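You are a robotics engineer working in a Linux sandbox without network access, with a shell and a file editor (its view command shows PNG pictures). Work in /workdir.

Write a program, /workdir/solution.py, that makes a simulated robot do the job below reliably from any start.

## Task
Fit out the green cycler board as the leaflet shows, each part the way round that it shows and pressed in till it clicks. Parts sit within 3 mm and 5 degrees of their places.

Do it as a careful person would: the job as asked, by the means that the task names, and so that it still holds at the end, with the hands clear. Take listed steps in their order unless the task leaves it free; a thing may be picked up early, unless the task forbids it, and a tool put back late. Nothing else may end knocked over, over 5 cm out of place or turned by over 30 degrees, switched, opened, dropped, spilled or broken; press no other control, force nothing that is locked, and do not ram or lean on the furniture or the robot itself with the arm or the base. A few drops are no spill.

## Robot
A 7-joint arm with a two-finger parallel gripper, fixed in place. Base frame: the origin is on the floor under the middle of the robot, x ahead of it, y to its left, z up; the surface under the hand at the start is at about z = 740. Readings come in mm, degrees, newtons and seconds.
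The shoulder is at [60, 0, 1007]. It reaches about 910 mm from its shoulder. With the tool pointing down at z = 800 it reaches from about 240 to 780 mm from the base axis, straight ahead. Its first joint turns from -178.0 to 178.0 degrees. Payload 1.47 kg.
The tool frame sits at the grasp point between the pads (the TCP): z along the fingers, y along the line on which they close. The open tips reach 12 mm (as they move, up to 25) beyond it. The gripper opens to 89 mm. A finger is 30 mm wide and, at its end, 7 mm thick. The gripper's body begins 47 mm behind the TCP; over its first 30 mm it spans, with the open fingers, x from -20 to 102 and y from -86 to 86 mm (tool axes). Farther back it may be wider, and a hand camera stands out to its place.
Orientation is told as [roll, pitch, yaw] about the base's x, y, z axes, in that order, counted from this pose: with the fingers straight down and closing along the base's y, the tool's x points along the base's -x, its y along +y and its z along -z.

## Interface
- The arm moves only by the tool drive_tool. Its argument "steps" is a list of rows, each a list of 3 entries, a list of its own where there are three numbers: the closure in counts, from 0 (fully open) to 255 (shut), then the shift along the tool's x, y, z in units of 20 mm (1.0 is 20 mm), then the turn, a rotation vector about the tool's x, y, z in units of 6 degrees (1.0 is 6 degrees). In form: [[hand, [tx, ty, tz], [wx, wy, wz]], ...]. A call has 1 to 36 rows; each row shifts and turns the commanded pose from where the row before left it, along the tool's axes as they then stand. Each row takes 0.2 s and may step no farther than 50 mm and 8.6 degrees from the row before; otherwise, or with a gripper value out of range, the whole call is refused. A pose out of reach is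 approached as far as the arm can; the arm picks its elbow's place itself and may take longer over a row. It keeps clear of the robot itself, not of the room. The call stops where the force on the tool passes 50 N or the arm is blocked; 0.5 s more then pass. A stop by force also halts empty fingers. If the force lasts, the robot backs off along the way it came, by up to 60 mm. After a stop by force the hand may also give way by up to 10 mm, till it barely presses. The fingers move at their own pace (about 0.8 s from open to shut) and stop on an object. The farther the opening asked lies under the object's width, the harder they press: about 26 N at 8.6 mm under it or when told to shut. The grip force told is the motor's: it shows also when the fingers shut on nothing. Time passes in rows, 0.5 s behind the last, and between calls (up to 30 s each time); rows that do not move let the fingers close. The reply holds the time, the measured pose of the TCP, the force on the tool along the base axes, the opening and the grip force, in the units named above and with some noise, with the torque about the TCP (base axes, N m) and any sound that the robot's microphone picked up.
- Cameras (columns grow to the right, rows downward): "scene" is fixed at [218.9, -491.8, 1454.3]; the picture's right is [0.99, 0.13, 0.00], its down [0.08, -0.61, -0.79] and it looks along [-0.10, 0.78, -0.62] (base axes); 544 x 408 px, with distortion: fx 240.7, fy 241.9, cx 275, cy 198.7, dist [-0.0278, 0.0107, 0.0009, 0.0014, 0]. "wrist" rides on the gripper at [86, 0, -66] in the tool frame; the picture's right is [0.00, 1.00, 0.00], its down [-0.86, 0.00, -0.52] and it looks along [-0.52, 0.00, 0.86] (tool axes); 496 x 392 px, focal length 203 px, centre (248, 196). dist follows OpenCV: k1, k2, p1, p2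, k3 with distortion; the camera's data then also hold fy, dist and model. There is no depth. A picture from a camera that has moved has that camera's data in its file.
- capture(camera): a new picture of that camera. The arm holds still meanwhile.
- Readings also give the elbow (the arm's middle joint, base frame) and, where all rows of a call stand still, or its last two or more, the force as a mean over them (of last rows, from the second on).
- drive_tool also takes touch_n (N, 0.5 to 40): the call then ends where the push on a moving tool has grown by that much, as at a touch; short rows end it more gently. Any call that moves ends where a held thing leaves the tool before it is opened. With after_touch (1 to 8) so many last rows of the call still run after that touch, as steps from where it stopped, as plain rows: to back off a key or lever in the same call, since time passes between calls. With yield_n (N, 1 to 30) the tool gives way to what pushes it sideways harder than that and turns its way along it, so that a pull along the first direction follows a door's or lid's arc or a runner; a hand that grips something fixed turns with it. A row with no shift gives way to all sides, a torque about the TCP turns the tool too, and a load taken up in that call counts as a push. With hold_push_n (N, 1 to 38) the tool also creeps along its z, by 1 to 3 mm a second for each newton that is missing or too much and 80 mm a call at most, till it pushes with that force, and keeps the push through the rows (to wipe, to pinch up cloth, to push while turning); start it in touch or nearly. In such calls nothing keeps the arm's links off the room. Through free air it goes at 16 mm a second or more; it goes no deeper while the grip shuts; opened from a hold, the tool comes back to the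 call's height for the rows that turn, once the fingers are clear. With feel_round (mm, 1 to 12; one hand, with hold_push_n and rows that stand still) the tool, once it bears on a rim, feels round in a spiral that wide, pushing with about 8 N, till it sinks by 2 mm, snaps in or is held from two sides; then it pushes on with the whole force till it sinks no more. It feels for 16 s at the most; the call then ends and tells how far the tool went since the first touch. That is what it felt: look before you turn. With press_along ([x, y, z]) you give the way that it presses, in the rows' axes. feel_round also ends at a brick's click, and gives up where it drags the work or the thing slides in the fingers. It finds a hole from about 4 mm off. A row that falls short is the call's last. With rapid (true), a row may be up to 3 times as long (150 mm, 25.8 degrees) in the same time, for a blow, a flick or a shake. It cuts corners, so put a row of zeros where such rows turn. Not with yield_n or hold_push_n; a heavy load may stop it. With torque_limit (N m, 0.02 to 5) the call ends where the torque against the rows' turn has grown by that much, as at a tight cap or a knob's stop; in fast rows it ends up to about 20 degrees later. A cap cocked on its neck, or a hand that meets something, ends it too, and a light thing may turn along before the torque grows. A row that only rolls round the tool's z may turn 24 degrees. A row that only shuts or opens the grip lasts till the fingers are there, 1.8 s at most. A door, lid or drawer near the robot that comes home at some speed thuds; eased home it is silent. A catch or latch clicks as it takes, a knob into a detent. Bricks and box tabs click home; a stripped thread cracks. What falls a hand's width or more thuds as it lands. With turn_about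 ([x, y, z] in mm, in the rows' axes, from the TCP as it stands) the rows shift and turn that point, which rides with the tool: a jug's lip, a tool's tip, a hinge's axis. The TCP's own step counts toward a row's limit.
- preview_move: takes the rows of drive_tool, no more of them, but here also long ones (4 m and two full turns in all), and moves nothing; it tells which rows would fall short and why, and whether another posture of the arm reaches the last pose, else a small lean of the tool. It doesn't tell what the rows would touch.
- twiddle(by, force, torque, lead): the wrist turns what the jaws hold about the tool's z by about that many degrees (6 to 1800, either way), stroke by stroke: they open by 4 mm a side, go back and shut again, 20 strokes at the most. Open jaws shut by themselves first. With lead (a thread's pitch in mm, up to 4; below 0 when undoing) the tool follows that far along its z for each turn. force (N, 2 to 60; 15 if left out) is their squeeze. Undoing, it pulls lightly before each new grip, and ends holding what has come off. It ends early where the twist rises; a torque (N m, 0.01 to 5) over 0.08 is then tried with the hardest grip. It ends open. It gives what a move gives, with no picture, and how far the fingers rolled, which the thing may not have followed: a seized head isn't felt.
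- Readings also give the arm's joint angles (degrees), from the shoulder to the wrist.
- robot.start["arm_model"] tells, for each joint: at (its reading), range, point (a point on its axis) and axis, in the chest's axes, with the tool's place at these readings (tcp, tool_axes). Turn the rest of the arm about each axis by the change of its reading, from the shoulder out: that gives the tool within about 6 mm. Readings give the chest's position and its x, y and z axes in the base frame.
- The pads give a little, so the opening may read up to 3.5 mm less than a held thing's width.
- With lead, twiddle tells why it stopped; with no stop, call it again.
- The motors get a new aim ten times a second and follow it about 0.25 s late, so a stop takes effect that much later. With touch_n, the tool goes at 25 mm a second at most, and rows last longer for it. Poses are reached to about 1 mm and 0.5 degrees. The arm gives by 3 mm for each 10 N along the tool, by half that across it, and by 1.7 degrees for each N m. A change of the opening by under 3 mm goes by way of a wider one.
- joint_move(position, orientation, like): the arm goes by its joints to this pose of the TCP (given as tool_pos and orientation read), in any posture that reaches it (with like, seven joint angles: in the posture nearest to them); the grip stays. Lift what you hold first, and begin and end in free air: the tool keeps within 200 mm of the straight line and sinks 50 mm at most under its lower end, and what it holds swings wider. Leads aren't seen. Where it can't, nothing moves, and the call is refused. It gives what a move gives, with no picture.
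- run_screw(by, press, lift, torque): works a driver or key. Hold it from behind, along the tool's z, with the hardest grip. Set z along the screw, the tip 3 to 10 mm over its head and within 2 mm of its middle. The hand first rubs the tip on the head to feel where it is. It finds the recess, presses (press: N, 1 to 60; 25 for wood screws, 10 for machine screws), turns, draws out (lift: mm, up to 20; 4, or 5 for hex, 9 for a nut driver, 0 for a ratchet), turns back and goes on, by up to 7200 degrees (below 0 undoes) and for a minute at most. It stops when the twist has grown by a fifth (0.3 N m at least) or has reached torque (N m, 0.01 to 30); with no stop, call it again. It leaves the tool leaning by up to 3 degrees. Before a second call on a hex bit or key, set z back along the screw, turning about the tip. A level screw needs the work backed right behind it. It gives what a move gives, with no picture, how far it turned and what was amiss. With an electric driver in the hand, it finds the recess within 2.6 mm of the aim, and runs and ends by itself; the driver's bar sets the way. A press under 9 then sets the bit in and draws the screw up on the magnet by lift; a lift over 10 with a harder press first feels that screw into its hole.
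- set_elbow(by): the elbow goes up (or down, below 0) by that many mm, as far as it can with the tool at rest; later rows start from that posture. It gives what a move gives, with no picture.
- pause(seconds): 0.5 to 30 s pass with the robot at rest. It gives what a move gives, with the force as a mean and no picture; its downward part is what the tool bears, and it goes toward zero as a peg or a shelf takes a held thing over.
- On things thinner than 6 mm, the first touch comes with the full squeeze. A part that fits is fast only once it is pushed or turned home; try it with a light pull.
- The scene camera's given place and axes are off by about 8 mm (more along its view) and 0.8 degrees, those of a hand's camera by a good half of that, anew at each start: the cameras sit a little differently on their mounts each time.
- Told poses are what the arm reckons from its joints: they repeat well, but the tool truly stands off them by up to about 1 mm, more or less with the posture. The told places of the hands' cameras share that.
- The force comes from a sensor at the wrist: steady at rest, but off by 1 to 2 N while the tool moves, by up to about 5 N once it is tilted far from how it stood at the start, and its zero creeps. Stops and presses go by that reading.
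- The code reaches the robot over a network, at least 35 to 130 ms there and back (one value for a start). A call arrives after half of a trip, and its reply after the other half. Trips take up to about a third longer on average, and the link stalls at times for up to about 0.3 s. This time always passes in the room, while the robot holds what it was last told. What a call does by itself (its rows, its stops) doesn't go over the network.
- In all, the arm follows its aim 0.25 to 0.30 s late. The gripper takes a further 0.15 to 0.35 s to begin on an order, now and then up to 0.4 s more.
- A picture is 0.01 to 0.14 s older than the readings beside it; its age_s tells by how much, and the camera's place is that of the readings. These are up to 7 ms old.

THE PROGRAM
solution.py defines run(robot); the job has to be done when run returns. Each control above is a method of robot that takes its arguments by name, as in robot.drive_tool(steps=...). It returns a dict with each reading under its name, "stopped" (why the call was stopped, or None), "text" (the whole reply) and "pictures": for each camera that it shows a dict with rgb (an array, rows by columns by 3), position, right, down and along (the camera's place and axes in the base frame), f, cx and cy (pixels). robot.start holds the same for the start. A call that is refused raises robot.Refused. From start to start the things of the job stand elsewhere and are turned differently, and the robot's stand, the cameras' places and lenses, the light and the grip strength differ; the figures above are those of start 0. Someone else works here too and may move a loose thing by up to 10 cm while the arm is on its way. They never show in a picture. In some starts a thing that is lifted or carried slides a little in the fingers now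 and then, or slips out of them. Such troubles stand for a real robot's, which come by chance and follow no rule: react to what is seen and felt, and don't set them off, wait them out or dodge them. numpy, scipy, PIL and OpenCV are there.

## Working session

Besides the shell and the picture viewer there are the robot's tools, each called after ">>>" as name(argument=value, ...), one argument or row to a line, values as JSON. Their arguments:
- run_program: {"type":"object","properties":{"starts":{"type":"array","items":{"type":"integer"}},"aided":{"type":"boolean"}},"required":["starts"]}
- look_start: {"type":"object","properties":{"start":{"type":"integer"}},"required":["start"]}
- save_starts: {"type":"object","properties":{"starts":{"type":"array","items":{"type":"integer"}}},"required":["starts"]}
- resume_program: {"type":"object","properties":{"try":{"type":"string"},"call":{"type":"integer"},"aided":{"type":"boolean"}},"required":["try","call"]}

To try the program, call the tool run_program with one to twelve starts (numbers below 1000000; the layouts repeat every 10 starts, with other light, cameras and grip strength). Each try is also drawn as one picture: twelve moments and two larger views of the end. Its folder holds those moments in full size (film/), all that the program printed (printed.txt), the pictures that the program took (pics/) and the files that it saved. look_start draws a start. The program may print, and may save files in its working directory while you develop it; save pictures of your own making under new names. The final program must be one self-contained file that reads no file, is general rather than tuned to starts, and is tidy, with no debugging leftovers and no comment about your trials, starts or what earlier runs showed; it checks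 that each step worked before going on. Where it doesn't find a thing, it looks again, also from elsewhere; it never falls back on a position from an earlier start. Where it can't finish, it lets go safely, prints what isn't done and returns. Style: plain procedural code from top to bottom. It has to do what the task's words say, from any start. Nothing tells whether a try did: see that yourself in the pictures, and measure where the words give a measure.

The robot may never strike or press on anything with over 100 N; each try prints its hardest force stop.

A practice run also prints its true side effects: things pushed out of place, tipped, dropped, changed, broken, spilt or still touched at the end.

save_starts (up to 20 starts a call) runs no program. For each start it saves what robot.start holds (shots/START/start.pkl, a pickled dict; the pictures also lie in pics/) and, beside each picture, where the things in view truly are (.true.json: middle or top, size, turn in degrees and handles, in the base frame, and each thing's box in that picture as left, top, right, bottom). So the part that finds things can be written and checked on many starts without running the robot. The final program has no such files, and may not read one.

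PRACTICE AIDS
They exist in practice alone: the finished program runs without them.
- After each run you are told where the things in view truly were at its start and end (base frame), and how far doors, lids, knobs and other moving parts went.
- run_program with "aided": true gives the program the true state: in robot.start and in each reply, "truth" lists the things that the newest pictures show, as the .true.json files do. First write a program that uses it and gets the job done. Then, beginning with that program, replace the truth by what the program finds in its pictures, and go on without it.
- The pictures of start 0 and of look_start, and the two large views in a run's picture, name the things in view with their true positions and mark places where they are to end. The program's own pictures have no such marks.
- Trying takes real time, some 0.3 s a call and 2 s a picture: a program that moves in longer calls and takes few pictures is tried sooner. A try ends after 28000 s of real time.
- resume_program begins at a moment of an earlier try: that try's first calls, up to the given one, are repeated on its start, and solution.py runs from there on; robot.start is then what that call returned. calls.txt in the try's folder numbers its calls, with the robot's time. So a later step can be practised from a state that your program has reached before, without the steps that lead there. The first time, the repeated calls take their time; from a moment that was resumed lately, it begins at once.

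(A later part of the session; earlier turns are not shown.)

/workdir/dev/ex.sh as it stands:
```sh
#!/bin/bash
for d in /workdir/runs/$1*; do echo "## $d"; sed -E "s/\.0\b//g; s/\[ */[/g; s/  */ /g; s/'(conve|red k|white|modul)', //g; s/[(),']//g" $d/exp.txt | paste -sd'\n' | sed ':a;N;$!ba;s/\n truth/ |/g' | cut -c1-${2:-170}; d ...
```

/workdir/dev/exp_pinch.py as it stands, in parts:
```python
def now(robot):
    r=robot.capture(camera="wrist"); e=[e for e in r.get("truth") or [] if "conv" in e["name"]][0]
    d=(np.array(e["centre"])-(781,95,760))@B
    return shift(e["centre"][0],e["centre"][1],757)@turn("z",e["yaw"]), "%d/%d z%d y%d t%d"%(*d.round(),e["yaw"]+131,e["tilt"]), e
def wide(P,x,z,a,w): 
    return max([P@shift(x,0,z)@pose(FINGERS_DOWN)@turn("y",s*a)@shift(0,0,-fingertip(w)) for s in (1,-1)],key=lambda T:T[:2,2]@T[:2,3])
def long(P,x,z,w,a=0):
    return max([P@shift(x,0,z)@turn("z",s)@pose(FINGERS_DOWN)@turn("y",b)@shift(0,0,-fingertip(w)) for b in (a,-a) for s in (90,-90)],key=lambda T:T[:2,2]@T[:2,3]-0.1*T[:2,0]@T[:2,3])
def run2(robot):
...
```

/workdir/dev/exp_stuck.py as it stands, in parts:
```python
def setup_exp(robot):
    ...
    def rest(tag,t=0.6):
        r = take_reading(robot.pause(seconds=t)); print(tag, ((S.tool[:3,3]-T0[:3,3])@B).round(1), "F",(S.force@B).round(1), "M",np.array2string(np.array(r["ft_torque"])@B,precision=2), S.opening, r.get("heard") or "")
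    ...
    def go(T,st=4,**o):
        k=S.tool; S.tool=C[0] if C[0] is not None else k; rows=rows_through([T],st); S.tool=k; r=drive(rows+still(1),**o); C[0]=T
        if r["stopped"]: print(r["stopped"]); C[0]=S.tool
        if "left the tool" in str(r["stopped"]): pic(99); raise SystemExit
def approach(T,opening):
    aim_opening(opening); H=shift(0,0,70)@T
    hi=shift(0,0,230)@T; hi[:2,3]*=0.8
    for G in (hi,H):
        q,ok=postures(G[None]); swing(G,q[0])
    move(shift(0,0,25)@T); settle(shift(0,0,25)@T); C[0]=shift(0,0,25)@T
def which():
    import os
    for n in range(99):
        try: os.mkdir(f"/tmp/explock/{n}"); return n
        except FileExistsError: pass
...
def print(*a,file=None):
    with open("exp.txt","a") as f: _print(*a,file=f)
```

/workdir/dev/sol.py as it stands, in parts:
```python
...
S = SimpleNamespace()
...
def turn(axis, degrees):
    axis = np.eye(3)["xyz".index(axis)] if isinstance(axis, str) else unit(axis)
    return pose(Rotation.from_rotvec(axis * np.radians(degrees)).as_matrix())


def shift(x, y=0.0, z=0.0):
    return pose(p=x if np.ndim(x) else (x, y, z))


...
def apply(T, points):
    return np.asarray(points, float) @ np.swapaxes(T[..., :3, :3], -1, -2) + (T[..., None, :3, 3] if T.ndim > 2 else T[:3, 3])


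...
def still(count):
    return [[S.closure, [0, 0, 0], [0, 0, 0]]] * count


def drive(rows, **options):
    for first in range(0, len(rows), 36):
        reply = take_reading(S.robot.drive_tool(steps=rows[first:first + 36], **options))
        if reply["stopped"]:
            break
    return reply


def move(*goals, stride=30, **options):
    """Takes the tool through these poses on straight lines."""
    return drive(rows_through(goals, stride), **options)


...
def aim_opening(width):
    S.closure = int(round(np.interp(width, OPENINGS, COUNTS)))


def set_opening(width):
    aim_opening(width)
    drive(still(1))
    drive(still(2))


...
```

```bash
cd /workdir; f=$(ls -d runs/038*|head -1); awk '/^def run2/{p=1} p' $f/solution.py | cut -c1-230 | head -50; dev/ex.sh 038 130 | head -90
```

```text
def run2(robot):
    global T0
    setup_exp(robot); n=which(); print("EXP",n)
    P=shift(781,95,757)@turn("z",-131); c=P[:3,3]; ex,ey=P[:3,0],P[:3,1]
    if n==0:
        T0=wide(P,-38,4,22,46); approach(T0,46); go(T0); rest("open"); pic(1)
        for d in range(4,22,3): go(shift(d*ey)@T0,0.1); rest(("push",d))
        pic(2)
    if n==1:
        T0=max([P@shift(0,0,3)@turn("z",s)@pose(FINGERS_DOWN)@turn("y",a)@shift(0,0,-fingertip(80)) for a in (10,-10) for s in (90,-90)],key=lambda T:T[:2,2]@T[:2,3]-0.1*T[:2,0]@T[:2,3])
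        T0=shift(7*ex)@T0; approach(T0,80); go(T0); rest("open"); pic(1)
        for d in range(3,24,3): go(shift(d*ex)@T0,0.1); rest(("push",d))
        pic(2)
    if n in (2,3):
        T0=wide(P,0,4,10,36); approach(T0,46); go(T0); rest("open"); pic(1)
        set_opening(0 if n==2 else 38); rest("shut"); piv=apply(P,(22,-8,0))
        for a in (-4,-8,-12,-16) if n==2 else (-6,-10,-14,-18,-22):
            go(shift(piv)@turn("z",a)@shift(-piv)@T0); rest(("twist",a),1); rest(("twist",a),2); pic(2)
    if n==4:
        T0=max([P@shift(-26,0,13)@turn("z",s)@pose(FINGERS_DOWN)@turn("y",a)@shift(0,0,-fingertip(0)) for a in (0,) for s in (90,-90)],key=lambda T:-T[:2,0]@T[:2,3])
        tip=apply(P,(-26,0,13)); T0=shift(tip)@turn(ey,18*np.sign(np.cross(ey,-UP)@(-ex)))@shift(-tip)@T0
        approach(T0,0); go(shift(0,0,5)@T0); rest("over"); pic(1); go(shift(0,0,-2)@T0,1,touch_n=3); rest("touch")
        for k in range(8):
            r=drive(still(36),hold_push_n=30,press_along=(-UP@S.tool[:3,:3]).tolist()); rest(("press",k,str(r["stopped"])[:30]))
            if k%4==3: pic(2)
    test(robot,10)
## /workdir/runs/038_start1
EXP 0
open [-0.5 0.5 0.3] F [0.1 0. -0.4] M [-0.01 0.02 0. ] 46  | [[781 95 760] -131 0 [698 -6 765] -10 0 [665 -25 765] -27 0]
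push 4 [3.6 0.6 0.3] F [0.1 -0.2 -0.4] M [0.03 0.01 0. ] 46 
push 7 [6.6 0.8 0.2] F [0. -0.1 -0.2] M [0.01 0.01 -0.01] 46 
push 10 [9.5 1.4 0.2] F [0.1 -0.1 -0.5] M [0.01 0.01 -0.01] 46 
push 13 [12.4 1.6 0.2] F [-0.1 -0.3 -0.3] M [0.02 -0.01 -0.02] 46 
push 16 [15.8 2. 0.5] F [0.2 -0.2 -0.1] M [0.01 0.04 0. ] 46 
push 19 [19. 1.9 0.5] F [0.2 -0.5 -0.4] M [0.06 0.05 0. ] 46  | [[784 79 763] -133 10 [673 -38 765] -48 0 [642 -43 765] -31 0] | [
shut [15.5 -43.3 2.3] F [-0.1 -0.2 -0.1] M [0.02 0.01 -0.01] 36 
lift [15.4 -43.1 14.1] F [0.1 -0.6 -0.9] M [0.07 0.03 0. ] 36 
lift [15.4 -43.1 14.1] F [0.2 -0.4 -0.8] M [0.04 0.02 -0.01] 36  | [[784 79 775] -133 10 [673 -38 765] -48 0 [642 -43 765] -31 0] 
## /workdir/runs/038_start11
EXP 3
open [0.6 0.2 0.3] F [-0.3 0.1 -0.9] M [-0.01 -0.04 0. ] 46  | [[781 95 760] -131 0 [698 -6 765] -10 0 [665 -25 765] -27 0]
shut [0.6 0.2 0.3] F [-0.4 0.1 -0.9] M [0. -0.04 -0.01] 38 
twist -6 [2.2 -0.9 0.1] F [0.2 1.3 -1.3] M [-0.11 -0.08 0. ] 38.4 
twist -6 [2.3 -1.2 0.4] F [-0.8 -0.1 -0.7] M [0.01 -0.02 0.01] 38  | [[776 86 760] -133 0 [686 -18 765] -29 0 [652 -33 765] -30 0]
twist -10 [3.5 -1.6 0.2] F [-0. 0.7 0.3] M [0.05 -0.05 0.05] 38.8 
twist -10 [3.6 -1.8 -0.3] F [0.6 0.2 -0.3] M [-0.01 0.04 0.01] 38.8  | [[770 78 760] -136 0 [669 -29 765] -56 0 [635 -35 765] -31 
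twist -14 [4.4 -1.7 0.3] F [-0.1 1.1 0. ] M [-0.08 0.01 0.01] 38.4 
twist -14 [4.4 -2.1 0.3] F [-0.6 0.6 -0.5] M [-0.06 -0.08 -0.01] 38.4  | [[759 69 762] -138 1 [642 -41 765] -56 0 [618 -43 765] -3
twist -18 [5.5 -2.6 0.5] F [-0.3 0.1 0.1] M [-0.3 0.04 0.06] 38.8 
twist -18 [5.1 -2.8 0. ] F [-1.6 1.3 -1.4] M [0.01 0.08 0.01] 38.8  | [[758 69 764] -139 5 [636 -38 765] -53 0 [615 -42 765] -30 0
twist -22 [6.6 -3.7 -0.1] F [-0.1 0.5 -0.3] M [0.08 -0.24 0.07] 39.5 
twist -22 [6.8 -3.4 0.9] F [1. 1.8 0.3] M [0.2 -0.01 0.01] 39.1  | [[760 70 764] -141 3 [635 -27 766] -49 0 [615 -33 766] -28 0] |
shut [1.8 -32.8 -0.8] F [0.8 0.3 -0.8] M [0.04 -0.11 -0.16] 36.5 
lift [2.6 -33. 10.5] F [-0.2 0.1 -1.4] M [-0.01 -0.03 0. ] 35.9 
lift [2.6 -33. 10.3] F [-0.2 0.2 -1.4] M [-0.03 -0.03 -0.01] 35.9  | [[760 70 776] -142 2 [634 -23 765] -49 0 [614 -29 765] -28 0]
## /workdir/runs/038_start21
EXP 2
open [-0.2 0.1 0.3] F [0.4 -0.4 0.3] M [0.04 0.05 0. ] 46  | [[781 95 760] -131 0 [698 -6 765] -10 0 [665 -25 765] -27 0]
shut [-0.2 0.3 1.4] F [0.3 0.1 1.4] M [-0.04 -0. 0.31] 36 
twist -4 [1.2 -0.2 1.2] F [1.4 0.1 2.5] M [0.02 0.06 0.63] 36 
twist -4 [1.2 -0.4 1.2] F [1.3 0.4 2.7] M [-0.01 0.07 0.61] 36  | [[781 93 760] -134 0 [689 -4 765] -18 0 [654 -19 765] -32 0]
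twist -8 [1.9 -0.7 1.2] F [0.2 0.5 3.3] M [-0.01 0.06 0.6 ] 36 
twist -8 [1.9 -0.7 1.2] F [0.4 -0.1 3.6] M [0.08 0.06 0.58] 36  | [[781 92 760] -137 0 [684 0 765] -22 0 [648 -12 765] -36 0]
twist -12 [3. -1.3 1.1] F [-0.3 0.7 2.8] M [-0.01 -0.01 0.65] 36 
twist -12 [3. -1.4 1.1] F [0.1 0.1 2.9] M [0.06 0.04 0.65] 36  | [[782 91 760] -141 0 [678 6 765] -26 0 [642 -4 765] -39 0]
twist -16 [3.5 -2.4 1. ] F [-1.1 -1.4 3.6] M [0.05 -0.05 1.18] 37.2 
twist -16 [3.5 -2.6 1. ] F [-1.3 -1.8 3.6] M [0.07 -0.06 1.14] 37.2  | [[781 89 760] -143 0 [676 6 765] -27 0 [640 -3 765] -40 0] 
shut [5.4 -4.9 0.5] F [2.6 -1.6 0.9] M [0.01 0.01 0.44] 36 
lift [4.8 -4.5 10.8] F [2.3 -1.3 -4.5] M [0.15 -0.16 0.45] 36 
lift [4.6 -4.5 10.5] F [2.3 1.4 -4.5] M [-0.11 0.21 -0.2 ] 36  | [[782 88 768] -144 2 [675 7 770] -31 2 [633 -1 769] -40 2] | [[78
## /workdir/runs/038_start31
EXP 4
over [-0.1 0. 5.7] F [-0.1 -0.2 0.2] M [0.01 -0.01 -0.01] 0  | [[781 95 760] -131 0 [698 -6 765] -10 0 [665 -25 765] -27 0]
 16 #-1 > stopped in row 6: F changed by as much as was asked None [-0.3 -0.4 -0.4] 0
stopped in row 6: the force on the tool changed by as much as was asked; the commanded pose now lies on the rows line as far along
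touch [-0.3 0.9 1.9] F [-0.1 0.1 0. ] M [-0.01 -0.01 -0.02] 0 
press 0 None [2.2 3.7 -3.4] F [-8.8 -11.2 29.2] M [-0.42 0.14 -0.06] 0 
press 1 None [3.3 5. -3.5] F [-6. -7.6 29.5] M [-0.42 0.08 -0.04] 0 
press 2 None [4.5 6. -3.4] F [-4.5 -4.5 28.2] M [-0.24 0.07 0.02] 0 
press 3 None [6.2 6.3 -3.2] F [-2.1 -7.4 32.3] M [-0.89 -0.01 -0.11] 0  | [[781 85 760] -132 1 [693 -25 765] 12 0 [655 -38 765] -3
press 4 None [8. 7. -3.2] F [1.1 -1.1 29.2] M [-0.24 -0.06 0.01] 0 
press 5 None [8. 7.1 -3.2] F [1.8 -0.4 30. ] M [-0.28 -0.08 0. ] 0 
press 6 None [7.9 7.2 -3.2] F [0.6 -0.4 30.3] M [-0.26 -0.01 0. ] 0 
press 7 None [8. 7.4 -3.2] F [0.6 -0.6 29.8] M [-0.16 -0.07 -0.02] 0  | [[783 84 760] -131 0 [693 -25 765] 13 0 [655 -37 765] -34 
 94 #-1 > stopped in row 2: F passed its limit at 50 N the readings are from af None [-0.7 0.6 2.3] 56
stopped in row 2: the force on the tool passed its limit at 50 N the readings are from after the stop; the commanded pose is now t
shut [16.3 -10.3 -7.6] F [1.8 0.6 0.3] M [-0.09 0.05 0.32] 36 
lift [15.9 -8.6 4.9] F [-0.5 0.1 -0.1] M [-0.03 -0.06 -0.02] 0 
 108 #-1 > F passed its limit at 50 N the readings are from after the stop None [1.2 0.2 2. ] 0
lift [16.4 -10.2 6.7] F [0.7 1. 2. ] M [-0.13 0.12 0.01] 0  | [[805 103 762] -131 4 [687 -24 765] 29 0 [660 -33 765] -33 0]
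 109 #-1 > stopped in row 2: the held thing left the tool None [-0.3 0.2 1.9] 0
stopped in row 2: the held thing left the tool; the commanded pose is now the measured one | [[805 104 763] -130 4 [686 -24 765] 2
## /workdir/runs/038_start41
EXP 1
open [-0.2 0.5 0.6] F [0.2 0.2 0.8] M [-0.02 0.05 0. ] 80  | [[779 96 760] -131 0 [698 -6 765] -10 0 [665 -26 765] -27 0]
push 3 [0.4 -3.2 0.3] F [0. -0.3 0.4] M [0.06 0. 0. ] 80 
push 6 [0.4 -5.5 0.6] F [0.1 0.1 0.3] M [-0.01 0.01 0. ] 80 
push 9 [0.3 -8.3 1. ] F [0. -0.3 0. ] M [0.04 -0.01 0.01] 80 
push 12 [1. -11.6 0.4] F [0.4 0. 0.2] M [-0. 0.07 0. ] 80 
push 15 [0.6 -14.7 0.6] F [0.1 -0.2 0.3] M [0.04 0. 0.02] 80 
push 18 [0.9 -17.4 0.6] F [0.1 0. 0.8] M [-0.02 0.05 0. ] 80 
push 21 [1.3 -20.8 0.5] F [0.2 -0.1 0.5] M [0.01 0.05 0. ] 80  | [[756 93 764] -131 2 [678 -26 765] -36 0 [641 -41 765] -30 0] | [
shut [-10.8 -23.2 10.2] F [0.2 0.2 -0.3] M [-0.05 0.02 0.01] 58 
lift [-11.1 -23.5 21.6] F [0.1 0. -0.7] M [-0. 0.01 0.01] 58 
lift [-11.1 -23.5 21.6] F [0.4 -0.2 -0.6] M [0.02 0.04 0.01] 58  | [[762 96 784] 138 15 [665 -27 748] -42 0 [597 25 768] 2 89] | [
```

```bash
cd /workdir; python - <<'E'
s=open('dev/exp_pinch.py').read()
head=s[:s.index('def run2')]
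open('dev/exp_lever.py','w').write(head+'''def run2(robot):
    global T0
    setup_exp(robot); n=which(); print("EXP",n)
    P=shift(781,95,757)@turn("z",-131); out=[]
    W=58 if n<3 else 36
    G=(lambda: long(P,0,2,58,8)) if n<3 else (lambda: wide(P,0,2,10,36))
    T0=G(); approach(T0,W+10)
    def look(tag):
        nonlocal P
        P,s,e=now(robot); out.append(tag+s); return e
    def up(T,w): set_opening(w); C[0]=S.tool; go(shift(0,0,35)@T,10)
    def lift():
        T=G(); aim_opening(W+10); go(shift(0,0,30)@T,10); drive(still(3)); f0,t0=S.force,S.torque; go(T); set_opening(0); free=True
        for h in (16,28):
            if free: move(shift(0,0,h)@T,stride=4); drive(still(6)); free=S.opening>33 and f0[2]-S.force[2]<2.2 and np.linalg.norm(S.torque-t0)<0.2
        if S.opening>33: move(shift(0,0,1)@T,stride=4)
        up(T,W+10); look("FREE " if free else "lift "); return free
    if n!=2 and lift(): print(out); return
    for k in range(2):
        T=G(); aim_opening(W+10); go(shift(0,0,30)@T,10); go(T); T0=T; set_opening(0)
        side=1 if n==3 else -1
        piv,ax=(apply(P,(29,0,0)),P[:3,1]) if n<3 else (apply(P,(0,18*side,0)),-side*P[:3,0])
        for a in (4,8,12,16,20):
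            go(shift(0,0,-(3 if n==1 else 1))@shift(piv)@turn(ax,a)@shift(-piv)@T,2); rest(("lever",a),2); P0=P; look(""); P=P0
            if S.opening<W-4: break
        go(shift(0,0,4)@T,2); up(T,W+10); e=look("after ")
        if e["tilt"]>8 or lift(): break
    print(" | ".join(out))
def run(robot):
    try: run2(robot)
    except SystemExit: pass
''')
E
sed -i 's/if "left the tool" in str(r\["stopped"\]): pic(99); raise SystemExit/pass/; s/print(r\["stopped"\]); C/C/' dev/exp_stuck.py
rm -rf /tmp/explock; mkdir /tmp/explock; cat dev/sol.py dev/exp_stuck.py dev/exp_lever.py > solution.py
```

```text
(no output)
```

>>> run_program(
  starts=[1,11,21,31,41],
  aided=true,
)

```text
start 1: the program ran to its end; ended at 134 s after 93 calls; force stops 1, the hardest at 50 N; side effects: none; picture: runs/050_start1/film.png
truly, at the start (base frame, mm): blue relay middle [334.0, 633.0, 758.0], turned 33.0 degrees; red fuse middle [397.0, 209.0, 744.0], turned -90.0 degrees; terminal block middle [775.0, 19.0, 753.0], turned -172.0 degrees; grey relay middle [145.0, 472.0, 758.0], turned -175.0 degrees; yellow fuse middle [377.0, 254.0, 748.0], turned -26.0 degrees; terminal block middle [369.0, 157.0, 753.0], turned -145.0 degrees; grey relay middle [325.0, 197.0, 758.0], turned 172.0 degrees; blue fuse middle [377.0, 395.0, 748.0], turned -168.0 degrees; terminal block middle [431.0, 139.0, 753.0], turned -72.0 degrees; blue relay middle [279.0, 271.0, 758.0], turned 164.0 degrees; green fuse middle [384.0, 544.0, 744.0], turned -112.0 degrees; terminal block middle [493.0, 94.0, 753.0], turned -147.0 degrees; converter module middle [781.0, 95.0, 760.0], turned -131.0 degrees; display module middle [508.0, 16.0, 750.0], turned -59.0 degrees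; red knob middle [698.0, -6.0, 765.0], turned -10.0 degrees; white knob middle [665.0, -25.0, 765.0], turned -27.0 degrees
truly, at the end (base frame, mm): blue relay middle [334.0, 633.0, 758.0], turned 33.0 degrees; red fuse middle [397.0, 209.0, 744.0], turned -90.0 degrees; terminal block middle [775.0, 19.0, 753.0], turned -172.0 degrees; grey relay middle [145.0, 472.0, 758.0], turned -175.0 degrees; yellow fuse middle [377.0, 254.0, 748.0], turned -26.0 degrees; terminal block middle [369.0, 157.0, 753.0], turned -145.0 degrees; grey relay middle [325.0, 197.0, 758.0], turned 172.0 degrees; blue fuse middle [377.0, 395.0, 748.0], turned -168.0 degrees; terminal block middle [431.0, 139.0, 753.0], turned -72.0 degrees; blue relay middle [279.0, 271.0, 758.0], turned 164.0 degrees; green fuse middle [384.0, 544.0, 744.0], turned -112.0 degrees; terminal block middle [493.0, 94.0, 753.0], turned -147.0 degrees; converter module middle [769.0, 91.0, 760.0], turned -133.0 degrees; display module middle [508.0, 16.0, 750.0], turned -59.0 degrees; red knob middle [646.0, -29.0, 765.0], turned -55.0 degrees; white knob middle [625.0, -27.0, 765.0], turned -26.0 degrees

start 11: the program ran to its end; ended at 114 s after 80 calls; force stops 2, the hardest at 50 N; side effects: none; picture: runs/050_start11/film.png
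truly, at the start (base frame, mm): blue relay middle [334.0, 633.0, 758.0], turned 33.0 degrees; red fuse middle [397.0, 209.0, 744.0], turned -90.0 degrees; terminal block middle [775.0, 19.0, 753.0], turned -172.0 degrees; grey relay middle [145.0, 472.0, 758.0], turned -175.0 degrees; yellow fuse middle [377.0, 254.0, 748.0], turned -26.0 degrees; terminal block middle [369.0, 157.0, 753.0], turned -145.0 degrees; grey relay middle [325.0, 197.0, 758.0], turned 172.0 degrees; blue fuse middle [377.0, 395.0, 748.0], turned -168.0 degrees; terminal block middle [431.0, 139.0, 753.0], turned -72.0 degrees; blue relay middle [279.0, 271.0, 758.0], turned 164.0 degrees; green fuse middle [384.0, 544.0, 744.0], turned -112.0 degrees; terminal block middle [493.0, 94.0, 753.0], turned -147.0 degrees; converter module middle [781.0, 95.0, 760.0], turned -131.0 degrees; display module middle [508.0, 16.0, 750.0], turned -59.0 degrees; red knob middle [698.0, -6.0, 765.0], turned -10.0 degrees; white knob middle [665.0, -25.0, 765.0], turned -27.0 degrees
truly, at the end (base frame, mm): blue relay middle [334.0, 633.0, 758.0], turned 33.0 degrees; red fuse middle [397.0, 209.0, 744.0], turned -90.0 degrees; terminal block middle [784.0, 13.0, 753.0], turned -155.0 degrees; grey relay middle [145.0, 472.0, 758.0], turned -175.0 degrees; yellow fuse middle [377.0, 254.0, 748.0], turned -26.0 degrees; terminal block middle [369.0, 157.0, 753.0], turned -145.0 degrees; grey relay middle [325.0, 197.0, 758.0], turned 172.0 degrees; blue fuse middle [377.0, 395.0, 748.0], turned -168.0 degrees; terminal block middle [431.0, 139.0, 753.0], turned -72.0 degrees; blue relay middle [279.0, 271.0, 758.0], turned 164.0 degrees; green fuse middle [384.0, 544.0, 744.0], turned -112.0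 degrees; terminal block middle [493.0, 94.0, 753.0], turned -147.0 degrees; converter module middle [850.0, 173.0, 760.0], turned -127.0 degrees; display module middle [508.0, 16.0, 750.0], turned -59.0 degrees; red knob middle [753.0, 64.0, 765.0], turned -2.0 degrees; white knob middle [720.0, 35.0, 765.0], turned -39.0 degrees

start 21: the program ran to its end; ended at 133 s after 88 calls; force stops 3, the hardest at 50 N; side effects: cycler terminal on the floor; picture: runs/050_start21/film.png
truly, at the start (base frame, mm): blue relay middle [334.0, 633.0, 758.0], turned 33.0 degrees; red fuse middle [397.0, 209.0, 744.0], turned -90.0 degrees; terminal block middle [775.0, 19.0, 753.0], turned -172.0 degrees; grey relay middle [145.0, 472.0, 758.0], turned -175.0 degrees; yellow fuse middle [377.0, 254.0, 748.0], turned -26.0 degrees; terminal block middle [369.0, 157.0, 753.0], turned -145.0 degrees; grey relay middle [325.0, 197.0, 758.0], turned 172.0 degrees; blue fuse middle [377.0, 395.0, 748.0], turned -168.0 degrees; terminal block middle [431.0, 139.0, 753.0], turned -72.0 degrees; blue relay middle [279.0, 271.0, 758.0], turned 164.0 degrees; green fuse middle [384.0, 544.0, 744.0], turned -112.0 degrees; terminal block middle [493.0, 94.0, 753.0], turned -147.0 degrees; converter module middle [781.0, 95.0, 760.0], turned -131.0 degrees; display module middle [508.0, 16.0, 750.0], turned -59.0 degrees; red knob middle [698.0, -6.0, 765.0], turned -10.0 degrees; white knob middle [665.0, -25.0, 765.0], turned -27.0 degrees
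truly, at the end (base frame, mm): red fuse middle [397.0, 209.0, 744.0], turned -90.0 degrees; grey relay middle [145.0, 472.0, 758.0], turned -175.0 degrees; yellow fuse middle [377.0, 254.0, 748.0], turned -26.0 degrees; terminal block middle [369.0, 157.0, 753.0], turned -145.0 degrees; grey relay middle [325.0, 197.0, 758.0], turned 172.0 degrees; terminal block middle [431.0, 139.0, 753.0], turned -72.0 degrees; blue relay middle [279.0, 271.0, 758.0], turned 164.0 degrees; terminal block middle [493.0, 94.0, 753.0], turned -147.0 degrees; converter module middle [807.0, 74.0, 760.0], turned -143.0 degrees; display module middle [508.0, 16.0, 750.0], turned -59.0 degrees; red knob middle [664.0, -7.0, 765.0], turned -11.0 degrees; white knob middle [644.0, -10.0, 765.0], turned -40.0 degrees; heat sink middle [809.0, 202.0, 751.0], turned 104.0 degrees; module holder middle [703.0, 48.0, 752.0], turned -58.0 degrees; cycler board leaflet middle [638.0, 416.0, 873.0], turned -45.0 degrees; folded t-shirt middle [910.0, -314.0, 792.0], turned -45.0 degrees

start 31: the program ran to its end; ended at 123 s after 85 calls; force stops 1, the hardest at 50 N; side effects: none; picture: runs/050_start31/film.png
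truly, at the start (base frame, mm): blue relay middle [334.0, 633.0, 758.0], turned 33.0 degrees; red fuse middle [397.0, 209.0, 744.0], turned -90.0 degrees; terminal block middle [775.0, 19.0, 753.0], turned -172.0 degrees; grey relay middle [145.0, 472.0, 758.0], turned -175.0 degrees; yellow fuse middle [377.0, 254.0, 748.0], turned -26.0 degrees; terminal block middle [369.0, 157.0, 753.0], turned -145.0 degrees; grey relay middle [325.0, 197.0, 758.0], turned 172.0 degrees; blue fuse middle [377.0, 395.0, 748.0], turned -168.0 degrees; terminal block middle [431.0, 139.0, 753.0], turned -72.0 degrees; blue relay middle [279.0, 271.0, 758.0], turned 164.0 degrees; green fuse middle [384.0, 544.0, 744.0], turned -112.0 degrees; terminal block middle [493.0, 94.0, 753.0], turned -147.0 degrees; converter module middle [781.0, 95.0, 760.0], turned -131.0 degrees; display module middle [508.0, 16.0, 750.0], turned -59.0 degrees; red knob middle [698.0, -6.0, 765.0], turned -10.0 degrees; white knob middle [665.0, -25.0, 765.0], turned -27.0 degrees
truly, at the end (base frame, mm): red fuse middle [397.0, 209.0, 744.0], turned -90.0 degrees; terminal block middle [781.0, -10.0, 745.0], turned -135.0 degrees; grey relay middle [145.0, 472.0, 758.0], turned -175.0 degrees; yellow fuse middle [377.0, 254.0, 748.0], turned -26.0 degrees; terminal block middle [369.0, 157.0, 753.0], turned -145.0 degrees; grey relay middle [325.0, 197.0, 758.0], turned 172.0 degrees; blue fuse middle [377.0, 395.0, 748.0], turned -168.0 degrees; terminal block middle [431.0, 139.0, 753.0], turned -72.0 degrees; blue relay middle [279.0, 271.0, 758.0], turned 164.0 degrees; terminal block middle [493.0, 94.0, 753.0], turned -147.0 degrees; converter module middle [791.0, 90.0, 760.0], turned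 -135.0 degrees; display module middle [508.0, 16.0, 750.0], turned -59.0 degrees; red knob middle [698.0, -9.0, 765.0], turned -23.0 degrees; white knob middle [660.0, -30.0, 765.0], turned -30.0 degrees; heat sink middle [809.0, 202.0, 751.0], turned 104.0 degrees; module holder middle [696.0, 46.0, 752.0], turned -48.0 degrees

start 41: the program ran to its end; ended at 101 s after 69 calls; force stops 1, the hardest at 50 N; side effects: none; picture: runs/050_start41/film.png
truly, at the start (base frame, mm): blue relay middle [334.0, 633.0, 758.0], turned 33.0 degrees; red fuse middle [397.0, 209.0, 744.0], turned -90.0 degrees; terminal block middle [775.0, 19.0, 753.0], turned -172.0 degrees; grey relay middle [145.0, 472.0, 758.0], turned -175.0 degrees; yellow fuse middle [377.0, 254.0, 748.0], turned -26.0 degrees; terminal block middle [369.0, 157.0, 753.0], turned -145.0 degrees; grey relay middle [325.0, 197.0, 758.0], turned 172.0 degrees; blue fuse middle [377.0, 395.0, 748.0], turned -168.0 degrees; terminal block middle [431.0, 139.0, 753.0], turned -72.0 degrees; blue relay middle [279.0, 271.0, 758.0], turned 164.0 degrees; green fuse middle [384.0, 544.0, 744.0], turned -112.0 degrees; terminal block middle [493.0, 94.0, 753.0], turned -147.0 degrees; converter module middle [781.0, 95.0, 760.0], turned -131.0 degrees; display module middle [508.0, 16.0, 750.0], turned -59.0 degrees; red knob middle [698.0, -6.0, 765.0], turned -10.0 degrees; white knob middle [665.0, -25.0, 765.0], turned -27.0 degrees
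truly, at the end (base frame, mm): blue relay middle [334.0, 633.0, 758.0], turned 33.0 degrees; red fuse middle [397.0, 209.0, 744.0], turned -90.0 degrees; terminal block middle [788.0, 9.0, 753.0], turned -148.0 degrees; grey relay middle [145.0, 472.0, 758.0], turned -175.0 degrees; yellow fuse middle [377.0, 254.0, 748.0], turned -26.0 degrees; terminal block middle [369.0, 157.0, 753.0], turned -145.0 degrees; grey relay middle [325.0, 197.0, 758.0], turned 172.0 degrees; blue fuse middle [377.0, 395.0, 748.0], turned -168.0 degrees; terminal block middle [431.0, 139.0, 753.0], turned -72.0 degrees; blue relay middle [279.0, 271.0, 758.0], turned 164.0 degrees; green fuse middle [384.0, 544.0, 744.0], turned -112.0 degrees; terminal block middle [493.0, 94.0, 753.0], turned -147.0 degrees; converter module middle [846.0, 168.0, 760.0], turned -125.0 degrees; display module middle [508.0, 16.0, 750.0], turned -59.0 degrees; red knob middle [744.0, 47.0, 765.0], turned -16.0 degrees; white knob middle [726.0, 32.0, 765.0], turned -29.0 degrees
```

```bash
cd /workdir; dev/ex.sh 050 260 | sed 's/the readings are from.*None//; s/stopped in row//'
```

```text
## /workdir/runs/050_start1
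EXP 3
 24 #-1 >  3: the held thing left the tool None [-0.6 -0.7 0.3] 0
 40 #-1 > F passed its limit at 50 N  [-4.1 0.6 8.4] 36
lever 4 [1.6 -0.2 2.1] F [-3.3 -2.5 8.4] M [-0.3 -0.25 0.34] 36 
lever 8 [4.4 0.3 3.6] F [-0.6 -2. 1.9] M [-0.09 0.02 0.39] 36 
lever 12 [6.6 -0.4 5.2] F [2.2 4. -2.2] M [-0.21 0.03 0.04] 36 
lever 16 [5.1 -3. 4.9] F [-0.9 -3.3 10.2] M [0.01 -0.26 -0.22] 36.5 
lever 20 [5.4 -3.3 4.6] F [1.6 -3.5 4.5] M [-0.37 -0.23 0.16] 36.5 
lever 4 [2.9 -0.1 1.7] F [-1.1 -1.5 3.8] M [-0.06 -0.09 -0.08] 36 
lever 8 [4.9 0.1 4.1] F [0.1 -0.7 5.5] M [-0.05 0.01 -0.02] 36 
lever 12 [6.8 -0.4 4.5] F [-1.5 -1.6 5.8] M [-0.09 -0.08 -0.07] 36 
lever 16 [6.9 -0.7 4.8] F [0.4 -0.2 5. ] M [0.01 -0.13 -0.01] 36 
lever 20 [6.3 -1.4 5.1] F [1.4 1.7 3.8] M [0.06 -0.16 0.03] 36 
lift 0/-1 z0 y-2 t0 | 0/-3 z0 y-2 t2 | 2/-4 z2 y-3 t6 | 2/-4 z3 y-3 t9 | 1/-6 z3 y-3 t9 | 1/-6 z3 y-3 t9 | after -4/-7 z3 y-2 t4 | lift -4/-8 z5 y-2 t2 | -1/-8 z6 y-2 t2 | -1/-8 z8 y-2 t6 | -1/-9 z8 y-3 t10 | -1/-9 z9 y-2 t11 | -1/-10 z9 y-2 t12 | after -6/-11
## /workdir/runs/050_start11
EXP 0
 17 #-1 >  2: the held thing left the tool None [0.3 1.4 0.6] 15.2
lever 4 [-0.1 -2.3 2.4] F [-4.2 -2.7 7.6] M [-0.21 0.22 0.2 ] 58.3 
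lever 8 [0.1 -3.7 4.8] F [-0.3 -1. 2.2] M [0.16 0.06 0.1 ] 59.3 
lever 12 [0.1 -5.6 6.8] F [-0.1 0.1 2.3] M [-0.51 -0.24 -0.28] 59.3 
 41 #-1 >  4: the held thing left the tool None [-9.5 -7.2 10.2] 11.2
 43 #-1 > F passed its limit at 50 N  [-0.1 0.5 -0.5] 0
lever 16 [1.3 -8.8 17.5] F [-0.4 0.3 -0.5] M [0. -0.07 -0.02] 0 
lever 4 [-1.8 -2.6 1.7] F [-2.1 -1.8 10.8] M [-0.34 0.11 0.2 ] 58.3 
lever 8 [-1.6 -4. 3.8] F [-2.5 -1.8 10.8] M [-0.56 0.01 0.31] 58.7 
lever 12 [0.8 -6.4 5.9] F [-3.5 -8.8 26.6] M [-1.32 0.14 0. ] 58.3 
 89 #-1 >  4: the held thing left the tool None [-12. -7.5 12.7] 14.8
 92 #-1 > F passed its limit at 50 N  [0.2 0.8 -0.9] 0
lever 16 [0.7 -10. 13.7] F [-0.4 0.7 -0.9] M [-0.02 -0.06 -0.02] 0 
 108 #-1 >  3: the held thing left the tool None [0.1 0.2 2.4] 0
lift -8/-4 z2 y-1 t0 | -8/-4 z2 y-1 t1 | -7/-4 z2 y-2 t0 | -7/-4 z2 y-2 t0 | -4/18 z2 y0 t4 | after -6/18 z2 y0 t4 | lift -4/20 z0 y0 t0 | -5/18 z1 y0 t2 | -4/18 z1 y0 t3 | -3/17 z0 y-1 t0 | -3/55 z0 y0 t1 | after -6/87 z0 y3 t0 | lift -6/104 z0 y4 t0
## /workdir/runs/050_start21
EXP 4
 23 #-1 >  6: the held thing left the tool None [0.2 -0.4 0. ] 0
lever 4 [-2.1 -0.4 1.6] F [-0.4 -1.7 10.3] M [-0.25 0.68 -0.44] 36.4 
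lever 8 [-4.2 -1.3 2.7] F [-1.3 -0.4 5.6] M [0.13 0.56 0.44] 36.8 
 44 #-1 >  1: F passed its limit at 50 N  [2. 0.1 -1.4] 36.4
lever 12 [-4.5 -1.2 3. ] F [-0.1 -2.5 2.2] M [-0.26 0.29 -0.19] 36.4 
lever 16 [-7.9 0.3 5.7] F [0.4 -2.4 4.8] M [-0.32 0.3 -0.23] 37.2 
lever 20 [-10.5 2.1 10.5] F [-6.8 -6.1 18.2] M [-0.11 -0.16 -0.05] 0 
 75 #-1 >  5: the held thing left the tool None [0.1 -0.2 0.2] 8
lever 4 [-3.1 -0.7 1.7] F [-0.4 -1.4 2. ] M [0.04 0.42 0.27] 36.4 
lever 8 [-4.8 -0.4 3.2] F [-3.7 -4. 8.8] M [-0.06 0.6 0.13] 36.8 
lever 12 [-6.7 -0.4 4.1] F [-2.5 -2.6 4.5] M [-0.11 0.34 0.14] 37.2 
lever 16 [-8.5 -0.2 5.2] F [-2.7 -2.1 9.9] M [0.11 0.28 0.39] 37.2 
 104 #-1 >  4: F passed its limit at 50 N  [-2. 0.6 5.5] 0
 107 #-1 > None thud [-3.7 0.4 7.5] 0
lever 20 [-14.3 2.4 11.1] F [-2.9 -2.3 7.5] M [-0.16 -0.01 -0.06] 0 thud
 110 #-1 >  11: F passed its limit at 50 N  [-3.2 -0.8 5.4] 0
 128 #-1 >  6: the held thing left the tool None [-0.3 -0.4 0.3] 0
lift 1/4 z0 y-1 t0 | 0/4 z0 y-1 t1 | 1/4 z1 y-1 t2 | 0/3 z1 y0 t3 | 1/4 z1 y-1 t4 | 19/4 z0 y-5 t0 | after 20/3 z0 y-6 t0 | lift 16/4 z0 y-7 t0 | 14/4 z0 y-7 t1 | 13/4 z0 y-6 t1 | 13/4 z0 y-6 t1 | 13/4 z0 y-6 t2 | 28/3 z0 y-9 t0 | after 32/2 z0 y-10 t0 | lift 
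## /workdir/runs/050_start31
EXP 1
 19 #-1 >  5: the held thing left the tool None [-0.2 0.6 -0.5] 15.5
lever 4 [-0.4 -2.1 2.8] F [-1.5 1.5 5.3] M [-0.18 -0.01 0.34] 58.5 
lever 8 [0.8 -3.5 6.6] F [-1.4 1.1 7.2] M [0.34 0.08 0.25] 58.5 
lever 12 [4.5 -11.1 10.9] F [-3.9 -13.4 16.2] M [0.12 0.28 0.19] 34.5 
 47 #-1 >  5: F passed its limit at 50 N  [-0.3 0.8 2. ] 0
 62 #-1 >  5: the held thing left the tool None [0.3 0.5 3.8] 0
lever 4 [-1.2 -1.8 3. ] F [-2.6 -1.8 7.5] M [-0.53 -0.02 0.14] 58 
lever 8 [0.5 -3.4 6.1] F [-1.5 -2.2 7.6] M [-0.26 -0.02 -0.05] 58.5 
lever 12 [0.5 -5.3 7.2] F [-0.4 -2. 7.1] M [-0.27 -0.03 -0.02] 58.5 
lever 16 [0.8 -7.6 9.2] F [-0.2 -1.2 7.1] M [-0.27 0.08 0. ] 58.5 
lever 20 [0.7 -9.2 11.2] F [0. -2.1 7.6] M [-0.26 0.12 0.01] 58.5 
lift 6/-3 z0 y-1 t0 | 9/-4 z0 y-1 t0 | 13/-3 z0 y-1 t0 | 15/4 z0 y-1 t0 | after 13/9 z0 y-1 t0 | lift 15/5 z3 y-2 t1 | 13/4 z5 y-2 t3 | 14/4 z8 y-2 t6 | 14/3 z10 y-3 t9 | 14/3 z12 y-3 t13 | 14/1 z14 y-2 t17 | after 12/4 z0 y-4 t0 | FREE 11/4 z0 y-4 t0
## /workdir/runs/050_start41
EXP 2
lever 4 [-0.3 -1.5 3.5] F [-0.1 -2.2 3.2] M [0.54 0.13 -0.08] 58.4 
lever 8 [0.2 -3.3 7.9] F [0.4 -1.1 6.1] M [0.12 -0.08 0.06] 58 
lever 12 [6.3 -9.5 15. ] F [1.2 -8.8 18.4] M [0.15 0.16 0.04] 11.2 
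lever 4 [-0. -2. 3.2] F [1.6 1.3 1.1] M [0.19 -0.23 0.43] 58.4 
lever 8 [0.4 -3.1 5.9] F [-0.8 0.9 6.3] M [-0.08 -0.09 0.3 ] 58.8 
lever 12 [0.8 -5.7 7.5] F [0.9 3.5 3.5] M [0.06 -0.09 0.09] 59.2 
 77 #-1 >  4: F passed its limit at 50 N  [-4.9 -2.5 8.1] 39.2
lever 16 [1.3 -10.1 6.3] F [0.3 -0.7 -0.3] M [0.07 0.04 -0.01] 0 
 96 #-1 >  3: the held thing left the tool None [-0.3 0. 1.6] 0
 97 #-1 >  4: the held thing left the tool None [-1.3 -0.3 3.3] 0
0/-1 z0 y0 t1 | 2/-1 z0 y-1 t0 | 5/19 z0 y1 t0 | after 4/21 z0 y1 t0 | lift 3/20 z2 y1 t1 | 4/18 z2 y0 t2 | 4/19 z2 y0 t1 | 4/18 z2 y0 t0 | 1/51 z0 y2 t0 | after -4/86 z0 y5 t0 | lift -6/98 z0 y6 t0
```

```bash
cd /workdir; python - <<'E'
s=open('dev/exp_pinch.py').read()
head=s[:s.index('def run2')]
open('dev/exp_milk.py','w').write(head+'''def run2(robot):
    global T0
    setup_exp(robot); n=which(); print("EXP",n)
    P=shift(781,95,757)@turn("z",-131); out=[]
    W=36; G=lambda a=0: wide(P@turn("z",a),0,2,10,36)
    T0=G(); approach(T0,W+10)
    def look(tag):
        nonlocal P
        P,s,e=now(robot); out.append(tag+s); return e
    def up(T,w): set_opening(w); C[0]=S.tool; go(shift(0,0,35)@T,10)
    def lift(a=0):
        T=G(a); aim_opening(W+10); go(shift(0,0,30)@T,10); drive(still(3)); f0,t0=S.force,S.torque; go(T); set_opening(0); free=True
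        for h in (16,28):
            if free: move(shift(0,0,h)@T,stride=4); drive(still(6)); free=S.opening>33 and f0[2]-S.force[2]<2.2 and np.linalg.norm(S.torque-t0)<0.2
        if S.opening>33: move(shift(0,0,1)@T,stride=4)
        up(T,W+10); look("FREE " if free else "lift "); return free
    if lift(-3) or lift(-2): print(out); return
    w,rate,rise=[(35.5,0.2,7),(34.5,0.2,7),(33.5,0.1,7),(35,0.6,7),(36.3,0.2,7)][n]; print(w,rate,rise)
    for k in range(2):
        for j in range(4):
            T=G(); aim_opening(W+6); go(shift(0,0,15)@T,10); go(T); T0=T; set_opening(w); C[0]=T
            go(shift(0,0,rise)@T,rate); rest("up"); P0=P; e=look("")
            if e["centre"][2]>765: break
            set_opening(W+6); C[0]=S.tool
        up(T,W+10); e=look("after ")
        if e["tilt"]>8 or lift(): break
    print(" | ".join(out))
def run(robot):
    try: run2(robot)
    except SystemExit: pass
''')
E
rm -rf /tmp/explock; mkdir /tmp/explock; cat dev/sol.py dev/exp_stuck.py dev/exp_milk.py > solution.py
```

```text
(no output)
```

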